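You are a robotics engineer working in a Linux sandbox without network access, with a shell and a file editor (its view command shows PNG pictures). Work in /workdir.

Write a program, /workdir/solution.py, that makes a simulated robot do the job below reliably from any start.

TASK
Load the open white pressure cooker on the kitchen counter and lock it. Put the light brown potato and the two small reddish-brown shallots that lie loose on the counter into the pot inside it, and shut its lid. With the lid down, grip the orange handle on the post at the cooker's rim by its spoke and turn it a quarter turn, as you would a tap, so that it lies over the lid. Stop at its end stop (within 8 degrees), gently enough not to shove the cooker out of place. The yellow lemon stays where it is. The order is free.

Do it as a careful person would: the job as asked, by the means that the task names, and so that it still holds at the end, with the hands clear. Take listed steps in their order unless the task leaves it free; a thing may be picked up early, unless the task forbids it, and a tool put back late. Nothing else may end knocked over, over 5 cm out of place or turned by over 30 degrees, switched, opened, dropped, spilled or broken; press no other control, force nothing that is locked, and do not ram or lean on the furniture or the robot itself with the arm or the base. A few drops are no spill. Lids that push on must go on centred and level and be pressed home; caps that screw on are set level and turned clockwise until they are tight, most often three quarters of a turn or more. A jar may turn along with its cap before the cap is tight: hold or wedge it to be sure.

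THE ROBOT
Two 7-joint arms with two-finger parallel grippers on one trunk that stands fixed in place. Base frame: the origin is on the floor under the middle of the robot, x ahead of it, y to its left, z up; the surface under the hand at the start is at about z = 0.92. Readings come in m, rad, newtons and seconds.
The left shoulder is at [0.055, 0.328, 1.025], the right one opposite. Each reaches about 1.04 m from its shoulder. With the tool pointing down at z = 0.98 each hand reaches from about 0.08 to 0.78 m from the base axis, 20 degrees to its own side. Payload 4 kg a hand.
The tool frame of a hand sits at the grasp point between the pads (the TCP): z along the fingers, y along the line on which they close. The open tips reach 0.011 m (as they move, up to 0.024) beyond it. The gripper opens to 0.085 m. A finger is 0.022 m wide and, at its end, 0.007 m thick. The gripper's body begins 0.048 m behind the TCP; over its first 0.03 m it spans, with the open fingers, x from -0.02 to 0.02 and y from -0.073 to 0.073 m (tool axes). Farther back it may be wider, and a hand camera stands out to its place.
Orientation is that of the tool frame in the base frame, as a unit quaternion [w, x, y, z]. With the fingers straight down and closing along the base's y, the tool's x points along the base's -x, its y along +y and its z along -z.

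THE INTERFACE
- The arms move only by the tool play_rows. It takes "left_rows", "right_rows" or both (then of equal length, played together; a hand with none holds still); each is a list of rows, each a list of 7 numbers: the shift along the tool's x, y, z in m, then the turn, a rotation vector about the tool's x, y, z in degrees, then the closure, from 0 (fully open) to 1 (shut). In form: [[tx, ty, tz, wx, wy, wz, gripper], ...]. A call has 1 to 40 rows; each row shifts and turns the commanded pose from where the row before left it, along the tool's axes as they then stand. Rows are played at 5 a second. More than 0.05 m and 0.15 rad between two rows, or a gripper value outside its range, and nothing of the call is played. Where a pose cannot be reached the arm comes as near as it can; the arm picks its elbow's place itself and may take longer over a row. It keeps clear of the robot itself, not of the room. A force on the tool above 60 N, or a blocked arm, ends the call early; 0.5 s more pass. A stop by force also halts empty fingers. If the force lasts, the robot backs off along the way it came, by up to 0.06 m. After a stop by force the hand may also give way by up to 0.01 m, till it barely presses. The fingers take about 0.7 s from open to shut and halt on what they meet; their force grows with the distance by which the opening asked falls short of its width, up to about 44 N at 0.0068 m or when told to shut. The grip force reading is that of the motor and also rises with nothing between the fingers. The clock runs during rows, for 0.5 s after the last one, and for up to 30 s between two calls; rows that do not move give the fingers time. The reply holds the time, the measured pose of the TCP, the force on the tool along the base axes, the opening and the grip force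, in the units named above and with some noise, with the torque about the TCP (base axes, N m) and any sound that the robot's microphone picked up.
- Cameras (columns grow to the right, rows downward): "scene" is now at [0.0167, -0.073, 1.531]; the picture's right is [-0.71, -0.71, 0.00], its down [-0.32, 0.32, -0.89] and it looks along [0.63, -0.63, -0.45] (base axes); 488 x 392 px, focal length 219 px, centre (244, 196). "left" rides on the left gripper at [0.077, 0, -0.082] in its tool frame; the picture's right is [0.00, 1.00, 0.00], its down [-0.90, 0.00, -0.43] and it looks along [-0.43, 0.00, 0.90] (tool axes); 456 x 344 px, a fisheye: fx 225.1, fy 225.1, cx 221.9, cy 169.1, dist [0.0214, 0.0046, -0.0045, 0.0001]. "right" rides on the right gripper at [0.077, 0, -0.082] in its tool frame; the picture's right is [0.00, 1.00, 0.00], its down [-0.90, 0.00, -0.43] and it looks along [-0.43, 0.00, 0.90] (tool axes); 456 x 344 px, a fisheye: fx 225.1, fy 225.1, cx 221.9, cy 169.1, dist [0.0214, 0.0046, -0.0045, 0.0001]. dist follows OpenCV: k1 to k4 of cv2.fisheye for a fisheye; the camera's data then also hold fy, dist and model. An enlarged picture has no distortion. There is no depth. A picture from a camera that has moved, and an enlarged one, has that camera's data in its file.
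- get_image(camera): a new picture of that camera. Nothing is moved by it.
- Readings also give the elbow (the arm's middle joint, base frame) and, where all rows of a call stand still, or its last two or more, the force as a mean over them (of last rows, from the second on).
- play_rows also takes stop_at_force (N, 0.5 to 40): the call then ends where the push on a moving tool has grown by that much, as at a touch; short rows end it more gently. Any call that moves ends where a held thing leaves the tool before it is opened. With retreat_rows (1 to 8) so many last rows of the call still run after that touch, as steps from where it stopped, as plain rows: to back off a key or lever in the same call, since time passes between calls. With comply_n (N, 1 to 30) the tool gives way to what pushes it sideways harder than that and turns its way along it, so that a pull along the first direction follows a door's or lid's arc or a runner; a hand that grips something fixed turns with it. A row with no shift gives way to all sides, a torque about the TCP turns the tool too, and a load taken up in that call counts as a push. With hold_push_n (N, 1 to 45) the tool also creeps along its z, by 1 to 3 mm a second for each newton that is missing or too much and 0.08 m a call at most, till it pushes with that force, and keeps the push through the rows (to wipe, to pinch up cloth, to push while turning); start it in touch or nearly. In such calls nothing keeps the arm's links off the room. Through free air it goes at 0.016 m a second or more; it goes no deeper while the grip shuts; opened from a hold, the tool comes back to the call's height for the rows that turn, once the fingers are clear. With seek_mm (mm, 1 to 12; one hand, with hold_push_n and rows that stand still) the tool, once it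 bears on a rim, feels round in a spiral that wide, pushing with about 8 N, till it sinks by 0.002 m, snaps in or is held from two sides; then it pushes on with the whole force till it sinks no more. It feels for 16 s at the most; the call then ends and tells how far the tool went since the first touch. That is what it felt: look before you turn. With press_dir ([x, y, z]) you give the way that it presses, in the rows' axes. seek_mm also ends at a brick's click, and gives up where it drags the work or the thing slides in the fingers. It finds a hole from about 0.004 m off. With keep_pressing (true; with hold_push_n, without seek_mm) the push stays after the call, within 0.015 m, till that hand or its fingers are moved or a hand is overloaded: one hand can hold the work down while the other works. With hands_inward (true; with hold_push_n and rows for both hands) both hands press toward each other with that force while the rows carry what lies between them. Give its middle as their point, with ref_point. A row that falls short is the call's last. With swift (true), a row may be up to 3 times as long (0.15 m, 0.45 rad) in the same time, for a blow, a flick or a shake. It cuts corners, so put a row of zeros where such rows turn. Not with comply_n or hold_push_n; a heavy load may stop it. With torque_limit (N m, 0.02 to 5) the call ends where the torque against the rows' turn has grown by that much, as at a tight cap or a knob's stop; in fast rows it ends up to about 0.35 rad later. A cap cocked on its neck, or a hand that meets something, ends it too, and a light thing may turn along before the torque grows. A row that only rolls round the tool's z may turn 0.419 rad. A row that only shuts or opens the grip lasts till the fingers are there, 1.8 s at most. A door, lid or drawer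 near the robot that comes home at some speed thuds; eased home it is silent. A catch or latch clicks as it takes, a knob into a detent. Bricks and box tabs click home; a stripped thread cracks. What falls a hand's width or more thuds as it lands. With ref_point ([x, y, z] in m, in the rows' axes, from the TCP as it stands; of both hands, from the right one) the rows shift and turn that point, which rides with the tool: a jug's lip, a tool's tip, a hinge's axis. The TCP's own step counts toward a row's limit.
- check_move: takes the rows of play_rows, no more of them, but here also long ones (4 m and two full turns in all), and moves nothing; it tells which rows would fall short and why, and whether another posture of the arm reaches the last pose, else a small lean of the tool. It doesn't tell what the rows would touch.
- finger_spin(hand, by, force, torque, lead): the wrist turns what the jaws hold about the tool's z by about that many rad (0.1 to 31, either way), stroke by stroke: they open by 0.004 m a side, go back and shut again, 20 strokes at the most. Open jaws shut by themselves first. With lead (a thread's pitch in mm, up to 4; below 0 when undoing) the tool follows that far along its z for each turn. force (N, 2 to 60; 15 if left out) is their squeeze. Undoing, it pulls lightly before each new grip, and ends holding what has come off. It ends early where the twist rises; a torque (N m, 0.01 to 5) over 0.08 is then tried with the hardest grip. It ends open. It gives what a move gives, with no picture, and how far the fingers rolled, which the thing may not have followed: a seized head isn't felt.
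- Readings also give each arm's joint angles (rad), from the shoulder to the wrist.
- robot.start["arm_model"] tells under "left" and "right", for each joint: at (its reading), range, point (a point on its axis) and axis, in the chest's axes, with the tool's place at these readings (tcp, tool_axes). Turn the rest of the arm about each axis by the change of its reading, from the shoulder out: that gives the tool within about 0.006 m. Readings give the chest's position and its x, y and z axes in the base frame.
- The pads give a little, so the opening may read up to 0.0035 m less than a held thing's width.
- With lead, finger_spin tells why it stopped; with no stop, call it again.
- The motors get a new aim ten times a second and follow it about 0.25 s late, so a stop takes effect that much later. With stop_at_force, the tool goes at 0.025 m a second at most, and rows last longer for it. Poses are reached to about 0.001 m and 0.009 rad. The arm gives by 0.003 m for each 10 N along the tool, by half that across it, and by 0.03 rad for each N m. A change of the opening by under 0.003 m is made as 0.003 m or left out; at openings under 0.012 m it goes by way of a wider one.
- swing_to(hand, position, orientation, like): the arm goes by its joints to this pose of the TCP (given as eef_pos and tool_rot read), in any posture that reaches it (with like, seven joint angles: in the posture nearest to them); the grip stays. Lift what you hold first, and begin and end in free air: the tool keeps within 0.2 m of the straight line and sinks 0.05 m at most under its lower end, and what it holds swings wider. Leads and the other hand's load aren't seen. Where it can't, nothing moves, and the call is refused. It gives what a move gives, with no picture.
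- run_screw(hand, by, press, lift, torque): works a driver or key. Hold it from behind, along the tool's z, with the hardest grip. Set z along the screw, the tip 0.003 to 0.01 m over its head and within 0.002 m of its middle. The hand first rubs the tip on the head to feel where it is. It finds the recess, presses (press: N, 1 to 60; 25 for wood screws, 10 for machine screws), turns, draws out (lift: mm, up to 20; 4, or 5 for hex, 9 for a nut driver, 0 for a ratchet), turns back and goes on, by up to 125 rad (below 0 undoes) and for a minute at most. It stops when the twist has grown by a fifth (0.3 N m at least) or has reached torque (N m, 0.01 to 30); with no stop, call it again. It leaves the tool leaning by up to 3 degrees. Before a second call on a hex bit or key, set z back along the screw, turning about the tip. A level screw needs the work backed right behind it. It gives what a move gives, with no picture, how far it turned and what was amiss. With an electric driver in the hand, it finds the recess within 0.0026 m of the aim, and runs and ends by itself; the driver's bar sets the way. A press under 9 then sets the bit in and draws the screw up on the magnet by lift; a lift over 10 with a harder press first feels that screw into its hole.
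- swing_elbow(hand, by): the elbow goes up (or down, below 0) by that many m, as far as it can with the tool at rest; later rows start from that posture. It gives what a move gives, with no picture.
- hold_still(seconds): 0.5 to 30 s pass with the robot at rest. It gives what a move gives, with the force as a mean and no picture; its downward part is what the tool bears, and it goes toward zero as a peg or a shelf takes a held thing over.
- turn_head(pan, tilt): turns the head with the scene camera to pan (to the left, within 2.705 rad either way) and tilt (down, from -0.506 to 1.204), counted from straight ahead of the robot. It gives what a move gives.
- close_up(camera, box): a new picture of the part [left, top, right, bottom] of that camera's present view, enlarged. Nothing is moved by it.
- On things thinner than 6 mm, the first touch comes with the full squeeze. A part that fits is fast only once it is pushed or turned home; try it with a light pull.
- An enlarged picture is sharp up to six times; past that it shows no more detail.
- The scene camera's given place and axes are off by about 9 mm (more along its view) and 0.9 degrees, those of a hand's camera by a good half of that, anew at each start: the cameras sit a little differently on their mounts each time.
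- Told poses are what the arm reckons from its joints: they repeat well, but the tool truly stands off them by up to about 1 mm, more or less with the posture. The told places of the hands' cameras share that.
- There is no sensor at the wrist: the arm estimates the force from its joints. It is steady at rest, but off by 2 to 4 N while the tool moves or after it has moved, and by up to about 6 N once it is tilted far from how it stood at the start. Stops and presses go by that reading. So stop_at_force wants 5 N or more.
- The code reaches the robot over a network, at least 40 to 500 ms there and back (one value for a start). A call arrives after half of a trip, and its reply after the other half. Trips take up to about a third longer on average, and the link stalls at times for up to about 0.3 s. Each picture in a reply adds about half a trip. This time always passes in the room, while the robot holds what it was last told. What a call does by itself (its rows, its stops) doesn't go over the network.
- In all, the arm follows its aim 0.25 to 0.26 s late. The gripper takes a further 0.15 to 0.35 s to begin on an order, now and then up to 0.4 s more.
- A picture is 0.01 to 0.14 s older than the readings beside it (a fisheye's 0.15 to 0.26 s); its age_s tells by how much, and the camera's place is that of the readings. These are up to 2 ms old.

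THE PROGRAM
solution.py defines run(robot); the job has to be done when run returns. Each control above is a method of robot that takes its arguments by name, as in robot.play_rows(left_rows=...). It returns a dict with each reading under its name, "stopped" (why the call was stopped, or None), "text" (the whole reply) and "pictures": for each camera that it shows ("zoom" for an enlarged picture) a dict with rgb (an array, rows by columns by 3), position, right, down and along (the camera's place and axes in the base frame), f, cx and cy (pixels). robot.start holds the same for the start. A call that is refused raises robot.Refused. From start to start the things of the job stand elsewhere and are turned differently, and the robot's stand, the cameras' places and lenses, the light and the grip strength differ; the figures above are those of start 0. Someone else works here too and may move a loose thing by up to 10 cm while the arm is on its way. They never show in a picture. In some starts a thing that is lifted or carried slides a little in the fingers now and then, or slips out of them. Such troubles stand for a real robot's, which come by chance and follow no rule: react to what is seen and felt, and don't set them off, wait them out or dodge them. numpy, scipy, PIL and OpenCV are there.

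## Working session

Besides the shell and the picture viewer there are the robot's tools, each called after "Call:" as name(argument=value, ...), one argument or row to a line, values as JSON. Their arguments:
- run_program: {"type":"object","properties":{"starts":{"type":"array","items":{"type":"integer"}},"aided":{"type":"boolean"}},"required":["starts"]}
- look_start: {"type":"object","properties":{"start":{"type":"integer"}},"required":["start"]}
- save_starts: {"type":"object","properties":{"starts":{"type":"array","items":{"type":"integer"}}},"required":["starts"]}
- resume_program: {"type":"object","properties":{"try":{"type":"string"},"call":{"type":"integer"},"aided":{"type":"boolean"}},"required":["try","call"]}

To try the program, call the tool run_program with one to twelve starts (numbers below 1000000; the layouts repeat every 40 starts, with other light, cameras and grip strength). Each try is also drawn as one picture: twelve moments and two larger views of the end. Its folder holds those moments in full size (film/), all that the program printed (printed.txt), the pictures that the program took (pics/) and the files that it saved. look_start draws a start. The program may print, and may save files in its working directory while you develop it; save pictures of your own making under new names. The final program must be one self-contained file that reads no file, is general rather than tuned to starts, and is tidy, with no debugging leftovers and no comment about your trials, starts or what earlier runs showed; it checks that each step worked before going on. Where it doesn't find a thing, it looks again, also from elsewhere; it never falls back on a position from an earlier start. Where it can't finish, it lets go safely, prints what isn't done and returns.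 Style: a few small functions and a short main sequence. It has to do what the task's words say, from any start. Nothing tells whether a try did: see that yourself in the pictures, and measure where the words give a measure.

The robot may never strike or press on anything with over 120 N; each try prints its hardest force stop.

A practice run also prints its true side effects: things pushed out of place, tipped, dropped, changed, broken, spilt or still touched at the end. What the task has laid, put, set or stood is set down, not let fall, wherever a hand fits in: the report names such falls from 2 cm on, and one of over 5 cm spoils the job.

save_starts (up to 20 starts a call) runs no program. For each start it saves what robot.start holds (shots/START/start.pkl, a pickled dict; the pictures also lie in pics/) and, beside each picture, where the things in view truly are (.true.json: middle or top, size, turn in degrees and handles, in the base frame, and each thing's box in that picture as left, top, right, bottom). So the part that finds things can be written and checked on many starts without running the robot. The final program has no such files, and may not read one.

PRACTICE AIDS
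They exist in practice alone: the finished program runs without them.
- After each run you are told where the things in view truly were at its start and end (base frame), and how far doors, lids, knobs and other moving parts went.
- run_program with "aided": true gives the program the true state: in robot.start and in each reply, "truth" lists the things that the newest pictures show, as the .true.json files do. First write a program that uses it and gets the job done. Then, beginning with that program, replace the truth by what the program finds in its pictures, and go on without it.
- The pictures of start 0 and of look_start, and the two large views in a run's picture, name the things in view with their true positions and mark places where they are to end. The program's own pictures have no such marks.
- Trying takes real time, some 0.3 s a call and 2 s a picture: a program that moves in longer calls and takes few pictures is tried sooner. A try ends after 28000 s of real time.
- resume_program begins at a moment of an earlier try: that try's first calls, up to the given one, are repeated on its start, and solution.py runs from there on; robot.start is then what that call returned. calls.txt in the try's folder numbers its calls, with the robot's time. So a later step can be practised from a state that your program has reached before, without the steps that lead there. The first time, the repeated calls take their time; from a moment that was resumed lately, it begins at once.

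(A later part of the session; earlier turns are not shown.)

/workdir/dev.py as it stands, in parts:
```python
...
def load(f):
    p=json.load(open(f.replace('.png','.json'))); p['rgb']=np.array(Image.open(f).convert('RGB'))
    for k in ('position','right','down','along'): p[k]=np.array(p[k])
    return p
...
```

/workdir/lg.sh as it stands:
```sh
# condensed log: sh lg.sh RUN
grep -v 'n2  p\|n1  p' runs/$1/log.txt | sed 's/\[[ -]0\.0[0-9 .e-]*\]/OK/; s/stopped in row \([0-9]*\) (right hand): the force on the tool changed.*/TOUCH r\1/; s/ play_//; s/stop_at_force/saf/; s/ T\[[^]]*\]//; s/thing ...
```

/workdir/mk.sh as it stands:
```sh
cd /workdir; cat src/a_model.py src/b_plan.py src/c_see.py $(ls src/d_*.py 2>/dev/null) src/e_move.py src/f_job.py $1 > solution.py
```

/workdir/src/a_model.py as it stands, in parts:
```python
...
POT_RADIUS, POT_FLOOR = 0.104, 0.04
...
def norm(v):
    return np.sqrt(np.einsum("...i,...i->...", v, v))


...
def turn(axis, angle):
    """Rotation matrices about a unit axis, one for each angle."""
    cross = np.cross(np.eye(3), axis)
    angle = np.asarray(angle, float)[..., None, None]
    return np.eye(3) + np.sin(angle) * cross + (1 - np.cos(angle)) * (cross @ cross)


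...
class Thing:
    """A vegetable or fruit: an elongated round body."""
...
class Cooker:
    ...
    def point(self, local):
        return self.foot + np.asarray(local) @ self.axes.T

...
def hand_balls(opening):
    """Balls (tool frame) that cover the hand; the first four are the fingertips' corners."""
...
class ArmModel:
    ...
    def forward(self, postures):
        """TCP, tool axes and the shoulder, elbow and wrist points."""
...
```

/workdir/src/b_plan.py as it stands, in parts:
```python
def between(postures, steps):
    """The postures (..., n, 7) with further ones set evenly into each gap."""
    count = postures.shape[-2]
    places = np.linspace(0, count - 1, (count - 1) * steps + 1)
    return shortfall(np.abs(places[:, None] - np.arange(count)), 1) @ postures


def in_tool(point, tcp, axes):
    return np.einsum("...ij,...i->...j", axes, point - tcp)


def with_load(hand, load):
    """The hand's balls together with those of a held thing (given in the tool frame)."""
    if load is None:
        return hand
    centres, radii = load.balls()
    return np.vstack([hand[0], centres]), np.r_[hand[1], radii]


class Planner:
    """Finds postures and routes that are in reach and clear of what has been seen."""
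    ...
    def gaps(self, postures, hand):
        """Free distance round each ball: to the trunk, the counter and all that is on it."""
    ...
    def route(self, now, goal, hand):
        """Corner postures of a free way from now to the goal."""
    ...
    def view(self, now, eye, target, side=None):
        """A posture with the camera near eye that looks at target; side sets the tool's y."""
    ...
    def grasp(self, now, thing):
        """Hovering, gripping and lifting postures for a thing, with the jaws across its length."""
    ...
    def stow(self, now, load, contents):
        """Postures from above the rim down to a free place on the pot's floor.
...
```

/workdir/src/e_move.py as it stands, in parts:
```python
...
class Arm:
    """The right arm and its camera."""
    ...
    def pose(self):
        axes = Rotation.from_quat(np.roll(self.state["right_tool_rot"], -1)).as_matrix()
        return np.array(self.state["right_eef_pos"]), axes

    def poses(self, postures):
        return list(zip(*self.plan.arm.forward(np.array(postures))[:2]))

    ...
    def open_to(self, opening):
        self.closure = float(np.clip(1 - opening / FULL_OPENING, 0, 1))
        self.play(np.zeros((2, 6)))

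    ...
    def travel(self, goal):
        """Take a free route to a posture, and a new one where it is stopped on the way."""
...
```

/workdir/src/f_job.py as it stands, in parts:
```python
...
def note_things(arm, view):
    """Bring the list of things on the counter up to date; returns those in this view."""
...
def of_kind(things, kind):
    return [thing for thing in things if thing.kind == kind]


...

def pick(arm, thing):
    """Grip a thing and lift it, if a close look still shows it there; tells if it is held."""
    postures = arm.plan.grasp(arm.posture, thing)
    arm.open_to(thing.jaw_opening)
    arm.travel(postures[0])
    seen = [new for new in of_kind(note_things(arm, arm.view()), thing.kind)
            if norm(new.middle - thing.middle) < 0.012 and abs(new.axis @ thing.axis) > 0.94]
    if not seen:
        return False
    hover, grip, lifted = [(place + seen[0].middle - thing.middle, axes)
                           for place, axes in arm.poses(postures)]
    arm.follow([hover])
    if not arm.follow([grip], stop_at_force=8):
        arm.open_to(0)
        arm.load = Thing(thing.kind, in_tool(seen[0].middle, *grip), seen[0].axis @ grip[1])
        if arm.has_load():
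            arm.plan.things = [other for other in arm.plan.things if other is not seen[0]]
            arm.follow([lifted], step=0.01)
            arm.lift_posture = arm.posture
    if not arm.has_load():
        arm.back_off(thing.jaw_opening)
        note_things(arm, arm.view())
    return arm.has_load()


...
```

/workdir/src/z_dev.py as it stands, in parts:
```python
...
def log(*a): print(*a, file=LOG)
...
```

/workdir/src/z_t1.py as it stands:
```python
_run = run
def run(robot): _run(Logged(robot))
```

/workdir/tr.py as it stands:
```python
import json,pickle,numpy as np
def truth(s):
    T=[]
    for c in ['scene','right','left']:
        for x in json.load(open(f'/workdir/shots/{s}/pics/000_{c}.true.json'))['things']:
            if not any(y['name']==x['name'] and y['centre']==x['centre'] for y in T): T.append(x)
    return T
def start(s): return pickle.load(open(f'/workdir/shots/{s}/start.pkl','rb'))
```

```bash
cd /workdir && export OMP_NUM_THREADS=1 OPENBLAS_NUM_THREADS=1; cat > t_carry.py <<'EOF'
from tr import *; import sys,os,time
from multiprocessing import Pool
exec(open('src/a_model.py').read()+open(os.environ.get('B','src/b_plan.py')).read())
def job(s):
    T=truth(s); pot=[x for x in T if x['name']=='cooker pot'][0]; C=Cooker(np.array([*pot['centre'][:2],0.92]),np.pi/4,np.radians(64.9))
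    st=start(s); P=Planner(st); P.cooker=C
    th=[Thing(x['name'],np.array(x['centre']),turn(Z,np.radians(x['yaw']))@X) for x in T if x['name'] in('potato','shallot')]
    P.things=th+[Thing('lemon',C.foot+[0.12,0.483,0.024],turn(Z,np.radians(127))@X)]
    now=P.view(np.array(st['right_joint angles']),C.point((0.1,0.25,0.42)),C.point((0.1,0.3,0))); out=[]; cont=[]
    for t in sorted(th,key=lambda t:t.kind,reverse=True):
        Q=P.grasp(now,t); tcp,ax,_=P.arm.forward(Q[1]); load=Thing(t.kind,in_tool(t.middle,tcp,ax),t.axis@ax)
        P.things=[o for o in P.things if o is not t]
        S=P.stow(Q[2],load,cont); hand=with_load(hand_balls(t.width),load)
        try: W=P.route(Q[2],S[0],hand)
        except Trouble: out.append('NOROUTE'); continue
        p,a,_=P.arm.forward(between(W,30)); L=(p-C.foot)@C.axes
        out.append('%s y%.2f>%.2f z%.2f len%.2f n%d dq%.1f up%.0f'%(t.kind[0],L[0,1],L[:,1].max(),L[:,2].max(),norm(np.diff(p,axis=0)).sum(),len(W),np.abs(np.diff(W,axis=0)).max(1).sum(),np.degrees(np.arccos(-a[:,2,2].max()))))
        tcp,ax,_=P.arm.forward(S[-1]); cont.append(Thing(t.kind,tcp+ax@load.middle,ax@load.axis))
        now=P.view(S[0],C.point((0.02,0.04,0.42)),C.point(POT_FLOOR*Z))
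    return '%2d '%s+' | '.join(out)
if __name__=='__main__':
    for r in Pool(2).imap(job,[int(a) for a in sys.argv[1:]] or range(40)): print(r,flush=True)
EOF
time python3 t_carry.py
```

```text
< truncated: earlier output is in /tmp/bash_jobs.1000/b1fe3d251047/stdout >
q1.6 up42 | s y0.39>0.39 z0.31 len0.68 n4 dq1.1 up40 | p y0.18>0.18 z0.32 len0.48 n4 dq1.2 up30
 2 s y0.36>0.36 z0.34 len0.55 n4 dq1.5 up44 | s y0.35>0.35 z0.31 len0.64 n4 dq1.6 up39 | p y0.04>0.06 z0.31 len0.51 n4 dq1.2 up63
 3 s y0.33>0.33 z0.31 len0.55 n4 dq1.6 up41 | s y0.05>0.05 z0.31 len0.54 n4 dq1.6 up46 | p y0.13>0.13 z0.32 len0.49 n4 dq0.8 up28
 4 s y0.29>0.29 z0.31 len0.55 n4 dq1.7 up39 | s y0.25>0.25 z0.34 len0.51 n4 dq2.0 up49 | p y0.07>0.07 z0.31 len0.59 n4 dq1.0 up56
 5 s y0.36>0.36 z0.31 len0.57 n4 dq0.9 up42 | s y0.30>0.30 z0.33 len0.54 n4 dq2.4 up39 | p y0.05>0.05 z0.32 len0.52 n4 dq1.1 up42
 6 s y0.38>0.38 z0.34 len0.55 n4 dq1.6 up42 | s y0.24>0.24 z0.32 len0.49 n4 dq2.1 up44 | p y0.11>0.11 z0.32 len0.58 n4 dq0.8 up35
 7 s y0.25>0.27 z0.37 len0.56 n4 dq1.2 up46 | s y0.38>0.38 z0.32 len0.56 n4 dq1.9 up43 | p y0.11>0.11 z0.32 len0.51 n4 dq1.7 up64
 8 s y0.26>0.26 z0.35 len0.50 n4 dq1.0 up48 | s y0.07>0.07 z0.32 len0.55 n4 dq0.9 up34 | p y0.28>0.28 z0.31 len0.52 n4 dq1.1 up27
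 9 s y0.34>0.34 z0.39 len0.59 n4 dq1.4 up52 | s y0.25>0.25 z0.31 len0.51 n4 dq2.4 up44 | p y0.15>0.15 z0.33 len0.51 n4 dq1.8 up39
10 s y0.37>0.37 z0.30 len0.56 n4 dq1.2 up38 | s y0.26>0.26 z0.32 len0.48 n4 dq1.1 up39 | p y0.03>0.03 z0.31 len0.58 n4 dq1.2 up44
11 s y0.24>0.26 z0.30 len0.52 n4 dq2.1 up51 | s y0.36>0.36 z0.31 len0.60 n4 dq1.1 up34 | p y0.07>0.07 z0.32 len0.49 n4 dq0.8 up26
12 s y0.32>0.32 z0.37 len0.56 n4 dq1.3 up51 | s y0.03>0.03 z0.33 len0.52 n4 dq1.0 up50 | p y0.02>0.12 z0.35 len0.56 n4 dq1.5 up32
13 s y0.38>0.38 z0.31 len0.56 n4 dq1.0 up37 | s y0.33>0.33 z0.29 len0.62 n4 dq1.2 up59 | p y0.15>0.15 z0.32 len0.50 n4 dq1.1 up29
14 s y0.35>0.35 z0.30 len0.53 n4 dq1.6 up45 | s y0.37>0.37 z0.32 len0.66 n4 dq1.1 up37 | p y0.14>0.14 z0.32 len0.52 n4 dq1.3 up25
15 s y0.35>0.35 z0.31 len0.53 n4 dq1.5 up39 | s y0.33>0.33 z0.32 len0.55 n4 dq1.2 up38 | p y0.21>0.21 z0.32 len0.47 n4 dq2.1 up30
16 s y0.36>0.36 z0.31 len0.64 n4 dq1.1 up43 | s y0.16>0.16 z0.33 len0.52 n4 dq1.7 up37 | p y0.07>0.07 z0.33 len0.49 n4 dq1.0 up38
17 s y0.37>0.37 z0.33 len0.57 n4 dq1.8 up44 | s y0.35>0.35 z0.31 len0.62 n4 dq1.0 up53 | p y0.03>0.04 z0.33 len0.58 n4 dq2.1 up67
18 s y0.39>0.39 z0.31 len0.66 n4 dq0.9 up40 | s y0.37>0.37 z0.34 len0.60 n4 dq2.7 up45 | p y0.10>0.10 z0.32 len0.53 n4 dq1.0 up41
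19 s y0.16>0.16 z0.33 len0.51 n4 dq1.1 up32 | s y0.32>0.32 z0.33 len0.59 n4 dq1.7 up42 | p y0.03>0.03 z0.33 len0.51 n4 dq1.0 up44
20 s y0.11>0.11 z0.33 len0.50 n4 dq1.2 up53 | s y0.38>0.38 z0.34 len0.58 n4 dq2.2 up44 | p y0.31>0.31 z0.31 len0.53 n4 dq0.9 up27
21 s y0.35>0.35 z0.31 len0.62 n4 dq1.3 up40 | s y0.20>0.20 z0.31 len0.50 n4 dq0.9 up43 | p y0.12>0.12 z0.31 len0.50 n4 dq1.0 up31
22 s y0.37>0.37 z0.31 len0.60 n4 dq1.9 up38 | s y0.12>0.12 z0.32 len0.55 n4 dq1.5 up39 | p y-0.03>0.00 z0.32 len0.47 n4 dq1.2 up36
23 s y0.39>0.39 z0.32 len0.59 n4 dq1.2 up40 | s y0.24>0.24 z0.32 len0.54 n4 dq1.5 up39 | p y0.05>0.05 z0.32 len0.50 n4 dq1.6 up34
24 s y0.35>0.35 z0.35 len0.57 n4 dq1.2 up49 | s y0.15>0.15 z0.31 len0.60 n4 dq1.3 up65 | p y0.02>0.02 z0.32 len0.48 n4 dq2.8 up54
25 s y0.37>0.37 z0.31 len0.63 n4 dq1.6 up38 | s y0.14>0.14 z0.32 len0.52 n4 dq1.2 up34 | p y0.06>0.06 z0.33 len0.51 n4 dq1.1 up41
26 s y0.36>0.36 z0.31 len0.59 n4 dq2.0 up38 | s y0.23>0.23 z0.34 len0.47 n4 dq0.8 up38 | p y-0.00>-0.00 z0.31 len0.56 n4 dq1.4 up65
27 s y0.32>0.32 z0.31 len0.53 n4 dq1.3 up40 | s y0.23>0.23 z0.31 len0.52 n4 dq1.3 up38 | p y0.14>0.14 z0.31 len0.49 n4 dq1.1 up25
28 s y0.26>0.26 z0.31 len0.56 n4 dq1.7 up38 | s y0.37>0.37 z0.38 len0.58 n4 dq1.1 up37 | p y0.08>0.08 z0.32 len0.57 n4 dq1.3 up56
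29 s y0.23>0.25 z0.31 len0.51 n4 dq2.0 up42 | s y0.32>0.32 z0.31 len0.54 n4 dq2.6 up43 | p y0.02>0.02 z0.31 len0.56 n4 dq2.3 up61
30 s y0.24>0.24 z0.31 len0.53 n4 dq1.4 up40 | s y0.31>0.31 z0.35 len0.54 n4 dq2.0 up44 | p y0.07>0.10 z0.31 len0.61 n4 dq1.4 up50
31 s y0.31>0.31 z0.30 len0.51 n4 dq1.0 up41 | s y0.03>0.03 z0.34 len0.48 n4 dq1.9 up39 | p y-0.00>0.01 z0.32 len0.46 n4 dq1.7 up35
Still running in the background as job /tmp/bash_jobs.1000/b1fe3d251047 (pid 4183).
```

```bash
cd /workdir && kill -- -$(cat /tmp/bash_jobs.1000/b1fe3d251047/pid); python3 - <<'EOF'
s=open('src/f_job.py').read()
old=s[s.index('def pick(arm'):s.index('    hover, grip, lifted =')]
new='''def pick(arm, thing):
    """Grip a thing and lift it, if a close look still shows it as planned; tells if it is held."""
    postures = arm.plan.grasp(arm.posture, thing)
    way, hand = between(postures[:2], 4), hand_balls(thing.jaw_opening)
    planned_gap = arm.plan.gaps(way, hand).min()
    arm.open_to(thing.jaw_opening)
    arm.travel(postures[0])
    seen = [new for new in of_kind(note_things(arm, arm.view()), thing.kind)
            if norm(new.middle - thing.middle) < 0.012 and abs(new.axis @ thing.axis) > 0.94]
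    if not seen or arm.plan.gaps(way, hand).min() < planned_gap - 0.008:
        return False
'''
s=s.replace(old,new); open('src/f_job.py','w').write(s)
EOF
cat > src/z_fault.py <<'EOF'


# practice only: faults of my own making, to exercise the recovery code
_pick, _travel, _n = pick, Arm.travel, Counter()
def pick(arm, thing):
    _n['pick'] += 1
    if _n['pick'] == 1:
        log('FAULT stale place'); thing.middle = thing.middle + arm.plan.cooker.axes @ [0.06, -0.07, 0]
    return _pick(arm, thing)
_follow = Arm.follow
def follow(self, poses, step=0.015, **o):
    if step == 0.01:
        _n['lift'] += 1
        if _n['lift'] == 1:
            log('FAULT drop in lift'); _follow(self, [((self.pose[0] + poses[0][0]) / 2, poses[0][1])], step); self.open_to(0.06); self.open_to(0); return 'left'
    return _follow(self, poses, step, **o)
Arm.follow = follow
_swing = Arm.swing
def swing(self, a, b):
    if self.load is not None and self.load.kind == 'potato' and not _n['sw']:
        _n['sw'] = 1; _swing(self, a, a + 0.5 * (b - a)); log('FAULT drop in carry', self.pose[0]); self.open_to(0.085); self.open_to(0); return 'left'
    return _swing(self, a, b)
Arm.swing = swing
EOF
sh mk.sh "src/z_dev.py src/z_fault.py src/z_t1.py"; python3 -c "import solution" && rm -f log.txt
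```

```text
(no output)
```

Call:
run_program(
  starts=[49,60,46],
)

```text
start 49: the program ran to its end; ended at 450 s after 187 calls; force stops 0; side effects: none; picture: runs/021_start49/film.png
truly, at the start (base frame, m): potato middle [0.774, -0.365, 0.942], turned 33.0 degrees; cooker pot middle [0.636, -0.707, 1.041], turned 135.0 degrees; shallot middle [0.475, -0.391, 0.934], turned 168.0 degrees; shallot middle [0.677, -0.312, 0.934], turned 54.0 degrees; pressure cooker lid middle [0.561, -0.782, 1.304], turned to 64.9 degrees (shut 0.0, open 85.0); pressure cooker lid lock middle [0.5, -0.6, 1.183], turned to 0.0 degrees (shut 0.0, open 90.0); lemon middle [0.756, -0.224, 0.944]
truly, at the end (base frame, m): potato middle [0.622, -0.702, 0.981], turned -89.0 degrees; shallot middle [0.686, -0.743, 0.972], turned 24.0 degrees; shallot middle [0.596, -0.756, 0.972], turned 18.0 degrees; pressure cooker lid middle [0.637, -0.706, 1.161], turned to -0.0 degrees (shut 0.0, open 85.0); pressure cooker lid lock middle [0.529, -0.6, 1.183], turned to 90.0 degrees (shut 0.0, open 90.0); pressure cooker steam valve middle [0.629, -0.728, 1.199], slid to 0.0 (shut 0.0, open 0.02); rum bottle middle [0.177, -0.778, 1.496], turned 135.0 degrees; book middle [0.255, -0.863, 1.476], turned 135.0 degrees; book middle [0.276, -0.885, 1.478], turned 135.0 degrees
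truly, parts that move: pressure cooker lid turns from 0 (shut) to 85 (open) degrees: 64.9 at the start, -0 to 64.9 on the way, -0 at the end; pressure cooker lid lock turns from 0 (shut) to 90 (open) degrees: 0 at the start, 0 to 90 on the way, 90 at the end; pressure cooker programme dial turns from 0 (shut) to 210 (open) degrees: 0 at the start, 0 to 0 on the way, 0 at the end; pressure cooker start button slides from 0 (shut) to 2 (open) mm: -0 at the start, -0 to -0 on the way, -0 at the end; pressure cooker steam valve slides from 0 (shut) to 20 (open) mm: 0 at the start, 0 to 0 on the way, 0 at the end
The cooker is loaded, shut and locked.

start 60: the program ran to its end; ended at 474 s after 201 calls; force stops 0; side effects: none; picture: runs/021_start60/film.png
truly, at the start (base frame, m): potato middle [0.643, -0.185, 0.942], turned -131.0 degrees; cooker pot middle [0.636, -0.636, 1.041], turned 135.0 degrees; shallot middle [0.776, -0.358, 0.934], turned -34.0 degrees; shallot middle [0.461, -0.272, 0.934], turned -106.0 degrees; pressure cooker lid middle [0.561, -0.712, 1.304], turned to 64.9 degrees (shut 0.0, open 85.0); pressure cooker lid lock middle [0.5, -0.529, 1.183], turned to 0.0 degrees (shut 0.0, open 90.0); pressure cooker middle [0.634, -0.639, 1.032], turned 135.0 degrees
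truly, at the end (base frame, m): potato middle [0.636, -0.619, 0.981], turned 121.0 degrees; shallot middle [0.699, -0.659, 0.972], turned -176.0 degrees; shallot middle [0.609, -0.687, 0.973], turned -132.0 degrees; pressure cooker lid middle [0.637, -0.636, 1.161], turned to -0.0 degrees (shut 0.0, open 85.0); pressure cooker lid lock middle [0.529, -0.529, 1.183], turned to 90.0 degrees (shut 0.0, open 90.0); pressure cooker steam valve middle [0.629, -0.658, 1.199], slid to 0.0 (shut 0.0, open 0.02); rum bottle middle [0.177, -0.707, 1.496], turned 135.0 degrees
truly, parts that move: pressure cooker lid turns from 0 (shut) to 85 (open) degrees: 64.9 at the start, -0 to 64.9 on the way, -0 at the end; pressure cooker lid lock turns from 0 (shut) to 90 (open) degrees: 0 at the start, 0 to 90 on the way, 90 at the end; pressure cooker programme dial turns from 0 (shut) to 210 (open) degrees: 0 at the start, 0 to 0 on the way, 0 at the end; pressure cooker start button slides from 0 (shut) to 2 (open) mm: -0 at the start, -0 to -0 on the way, -0 at the end; pressure cooker steam valve slides from 0 (shut) to 20 (open) mm: 0 at the start, 0 to 0 on the way, 0 at the end
The cooker is loaded, shut and locked.

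start 46: the program ran to its end; ended at 470 s after 195 calls; force stops 0; side effects: none; picture: runs/021_start46/film.png
truly, at the start (base frame, m): potato middle [0.873, -0.256, 0.942], turned 8.0 degrees; cooker pot middle [0.601, -0.672, 1.041], turned 135.0 degrees; shallot middle [0.38, -0.357, 0.934], turned -180.0 degrees; shallot middle [0.643, -0.297, 0.934], turned 24.0 degrees; pressure cooker lid middle [0.526, -0.747, 1.304], turned to 64.9 degrees (shut 0.0, open 85.0); pressure cooker lid lock middle [0.465, -0.565, 1.183], turned to 0.0 degrees (shut 0.0, open 90.0); pressure cooker middle [0.598, -0.675, 1.032], turned 135.0 degrees; lemon middle [0.721, -0.188, 0.944]
truly, at the end (base frame, m): shallot middle [0.581, -0.725, 0.973], turned 8.0 degrees; pressure cooker lid middle [0.602, -0.671, 1.161], turned to -0.0 degrees (shut 0.0, open 85.0); pressure cooker lid lock middle [0.494, -0.565, 1.183], turned to 90.0 degrees (shut 0.0, open 90.0); pressure cooker steam valve middle [0.594, -0.693, 1.199], slid to 0.0 (shut 0.0, open 0.02); rum bottle middle [0.141, -0.742, 1.496], turned 135.0 degrees; book middle [0.22, -0.828, 1.476], turned 135.0 degrees; book middle [0.241, -0.849, 1.478], turned 135.0 degrees
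truly, parts that move: pressure cooker lid turns from 0 (shut) to 85 (open) degrees: 64.9 at the start, -0 to 64.9 on the way, -0 at the end; pressure cooker lid lock turns from 0 (shut) to 90 (open) degrees: 0 at the start, 0 to 90 on the way, 90 at the end; pressure cooker programme dial turns from 0 (shut) to 210 (open) degrees: 0 at the start, 0 to 0 on the way, 0 at the end; pressure cooker start button slides from 0 (shut) to 2 (open) mm: -0 at the start, -0 to -0 on the way, -0 at the end; kitchen tap lever turns from 0 (shut) to 45 (open) degrees: 0 at the start, 0 to 0 on the way, 0 at the end; pressure cooker steam valve slides from 0 (shut) to 20 (open) mm: 0 at the start, 0 to 0 on the way, 0 at the end
The cooker is loaded, shut and locked.
```

```bash
cd /workdir && for s in 49 60 46; do echo "== $s"; sh lg.sh 021_start$s | grep -v '^fit_cooker' | sed -n '3,/take_hold/p' | grep -i 'FAULT\|counter\|pick\|pot\|heard\|grasp' | cut -c1-170; done
```

```text
== 49
counter -> sha(0.677,-0.314,49;0.93) sha(0.476,-0.393,-15;0.94) pot(0.767,-0.369,21;0.96) lem(0.758,-0.228,139;1.00)
FAULT stale place
grasp sha(0.567,-0.400,-15;0.94) yaw -1 roll 0 tilt 1 [-0. -0. 11.] gap 0.086 [ 2.64 -0.59  2.61  1.46  0.32  1.15 -0.36]
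counter -> sha(0.677,-0.313,56;0.95) sha(0.479,-0.393,-17;0.81) lem(0.758,-0.228,150;1.00)
pick -> False
grasp sha(0.677,-0.313,56;0.95) yaw 0 roll -0 tilt 8 [-0. -0. 12.] gap 0.100 [ 2.64 -0.96  2.05  1.1   0.74  1.37  0.58]
counter -> sha(0.678,-0.311,54;0.95) pot(0.770,-0.364,19;0.97) lem(0.757,-0.225,129;1.00)
FAULT drop in lift
counter -> sha(0.680,-0.314,49;0.96) pot(0.770,-0.364,21;0.96) lem(0.757,-0.225,131;1.00)
pick -> False
grasp sha(0.680,-0.314,49;0.96) yaw 1 roll -0 tilt 10 [-0. -0. 12.] gap 0.129 [ 2.68 -0.86  2.29  1.14  0.51  1.24  0.6 ]
counter -> sha(0.679,-0.315,51;0.96) pot(0.770,-0.364,21;0.96) lem(0.757,-0.226,133;1.00)
pick -> True
things_in_pot -> sha(0.595,-0.756,19;0.99)
grasp sha(0.479,-0.393,-17;0.81) yaw -0 roll -0 tilt 0 [-0. -0. 11.] gap 0.032 [ 2.14 -0.86  1.63  1.76  0.88  1.4  -0.97]
counter -> sha(0.476,-0.392,-13;0.87)
pick -> True
things_in_pot -> sha(0.595,-0.756,17;0.99) sha(0.685,-0.743,19;0.95)
grasp pot(0.770,-0.364,21;0.96) yaw -0 roll 0 tilt 21 [0. 0. 3.] gap 0.084 [ 2.62 -0.95  2.22  1.04  0.66  1.07  0.14]
counter -> pot(0.772,-0.367,26;0.97) lem(0.758,-0.224,131;1.00)
pick -> True
FAULT drop in carry [ 0.7576 -0.4108  1.0754]
things_in_pot -> sha(0.685,-0.743,19;0.95) sha(0.595,-0.756,19;0.99)
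counter -> pot(0.759,-0.280,2;0.92) lem(0.758,-0.224,150;1.00)
grasp pot(0.759,-0.280,2;0.92) yaw 14 roll -13 tilt 30 [ 0. -0. 20.] gap 0.101 [ 2.6  -0.87  2.28  1.22  0.36  0.85  0.08]
counter -> pot(0.765,-0.277,6;0.88) lem(0.757,-0.221,144;1.00)
pick -> True
things_in_pot -> sha(0.595,-0.756,19;0.99) sha(0.686,-0.743,19;0.95) pot(0.624,-0.700,84;0.90)
== 60
counter -> sha(0.462,-0.273,75;0.88) pot(0.644,-0.185,39;0.86) lem(0.756,-0.153,141;0.99)
counter -> sha(0.777,-0.357,146;0.81) pot(0.647,-0.184,39;0.96) lem(0.757,-0.153,137;1.00)
FAULT stale place
grasp sha(0.553,-0.280,75;0.88) yaw -0 roll 0 tilt 0 [-0. -0. 11.] gap 0.149 [ 0.16  0.52  0.09  1.49 -0.05  1.13  1.25]
counter -> sha(0.773,-0.356,146;0.73) sha(0.459,-0.273,73;0.83) pot(0.643,-0.186,34;0.85)
pick -> False
grasp sha(0.459,-0.273,73;0.83) yaw 0 roll -0 tilt 0 [-0. -0. 11.] gap 0.151 [ 0.16  0.33  0.03  1.8  -0.01  1.01  1.14]
counter -> sha(0.460,-0.273,75;0.92) pot(0.642,-0.185,30;0.78)
FAULT drop in lift
counter -> sha(0.472,-0.287,79;0.93) pot(0.638,-0.187,17;0.72)
pick -> False
grasp sha(0.472,-0.287,79;0.93) yaw -0 roll 0 tilt 0 [-0. -0. 11.] gap 0.147 [ 0.1   0.35  0.    1.77 -0.    1.02  1.28]
counter -> sha(0.472,-0.287,77;0.93) sha(0.770,-0.357,150;0.73) pot(0.641,-0.185,32;0.87)
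pick -> True
things_in_pot -> sha(0.609,-0.687,47;0.98)
grasp sha(0.770,-0.357,150;0.73) yaw -0 roll -0 tilt 12 [-0. -0. 13.] gap 0.065 OK
counter -> sha(0.776,-0.358,144;0.94) lem(0.763,-0.154,116;0.87)
pick -> True
things_in_pot -> sha(0.698,-0.659,2;0.99) sha(0.610,-0.687,47;0.98)
grasp pot(0.641,-0.185,32;0.87) yaw -0 roll 0 tilt 5 [0. 0. 3.] gap 0.217 [ 0.26  0.71  0.06  1.15 -0.07  1.21  0.37]
counter -> pot(0.646,-0.184,39;0.95) lem(0.758,-0.154,137;1.00)
pick -> True
FAULT drop in carry [ 0.6298 -0.2358  1.0663]
things_in_pot -> sha(0.697,-0.658,0;0.99) sha(0.609,-0.687,47;0.99)
counter -> lem(0.750,-0.148,21;0.84)
counter -> pot(0.728,-0.384,21;0.96) lem(0.759,-0.154,131;1.00)
grasp pot(0.728,-0.384,21;0.96) yaw 0 roll 2 tilt 7 [-0.  0.  3.] gap 0.020 [-0.1   0.86 -0.01  0.85 -0.03  1.31  0.48]
counter -> pot(0.729,-0.388,21;0.95) lem(0.757,-0.151,133;1.00)
pick -> True
things_in_pot -> sha(0.697,-0.659,4;0.99) sha(0.609,-0.687,47;0.98) pot(0.637,-0.620,116;0.99)
== 46
counter -> sha(0.382,-0.357,-2;0.86) sha(0.645,-0.297,24;0.89) pot(0.864,-0.258,13;0.90) lem(0.722,-0.189,139;0.99)
FAULT stale place
grasp sha(0.737,-0.304,24;0.89) yaw -0 roll -0 tilt 17 [-0. -0. 13.] gap 0.056 [ 2.65 -0.97  2.04  1.12  0.85  1.18 -0.04]
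counter -> sha(0.646,-0.297,26;0.91) lem(0.725,-0.188,129;1.00)
pick -> False
grasp sha(0.646,-0.297,26;0.91) yaw -0 roll -0 tilt 8 [-0.  0. 12.] gap 0.092 [ 2.62 -0.87  2.04  1.3   0.77  1.27 -0.09]
counter -> sha(0.646,-0.296,26;0.93) lem(0.723,-0.189,129;1.00)
FAULT drop in lift
counter -> sha(0.683,-0.331,39;0.93) lem(0.724,-0.192,131;0.99)
pick -> False
grasp sha(0.683,-0.331,39;0.93) yaw -0 roll 0 tilt 10 [-0.  0. 12.] gap 0.066 [ 2.61 -0.91  2.11  1.15  0.7   1.28  0.3 ]
counter -> sha(0.684,-0.331,39;0.95) lem(0.723,-0.188,137;1.00)
pick -> True
things_in_pot -> sha(0.583,-0.724,6;0.98)
grasp sha(0.382,-0.357,-2;0.86) yaw -0 roll 0 tilt 0 [-0. -0. 11.] gap 0.116 [ 2.53 -0.18  2.62  2.05  0.11  0.94 -0.01]
counter -> sha(0.382,-0.356,-4;0.81)
pick -> True
things_in_pot -> sha(0.583,-0.724,2;0.93) sha(0.550,-0.691,171;0.76)
grasp pot(0.864,-0.258,13;0.90) yaw -0 roll 0 tilt 28 [0. 0. 3.] gap 0.183 [ 0.17  0.98  0.35  0.74 -0.45  0.99  0.34]
counter -> pot(0.872,-0.255,-4;0.96)
pick -> True
FAULT drop in carry [ 0.838  -0.3288  1.0619]
things_in_pot -> sha(0.583,-0.723,2;0.93) sha(0.551,-0.693,159;0.80)
counter -> lem(0.723,-0.185,9;0.83)
counter -> pot(0.790,-0.210,88;0.91) lem(0.724,-0.188,135;1.00)
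grasp pot(0.790,-0.210,88;0.91) yaw -28 roll -12 tilt 14 [-2. -0.  5.] gap 0.225 [ 0.39  1.05  0.8   0.59 -0.66  1.41 -1.1 ]
counter -> pot(0.790,-0.212,86;0.88) lem(0.725,-0.189,124;1.00)
pick -> True
things_in_pot -> sha(0.582,-0.724,11;0.93) sha(0.551,-0.693,163;0.83) pot(0.629,-0.653,34;0.89)
```

```bash
cd /workdir && sh mk.sh "src/z_dev.py src/z_t1.py"; grep -c FAULT solution.py
```

```text
0
```

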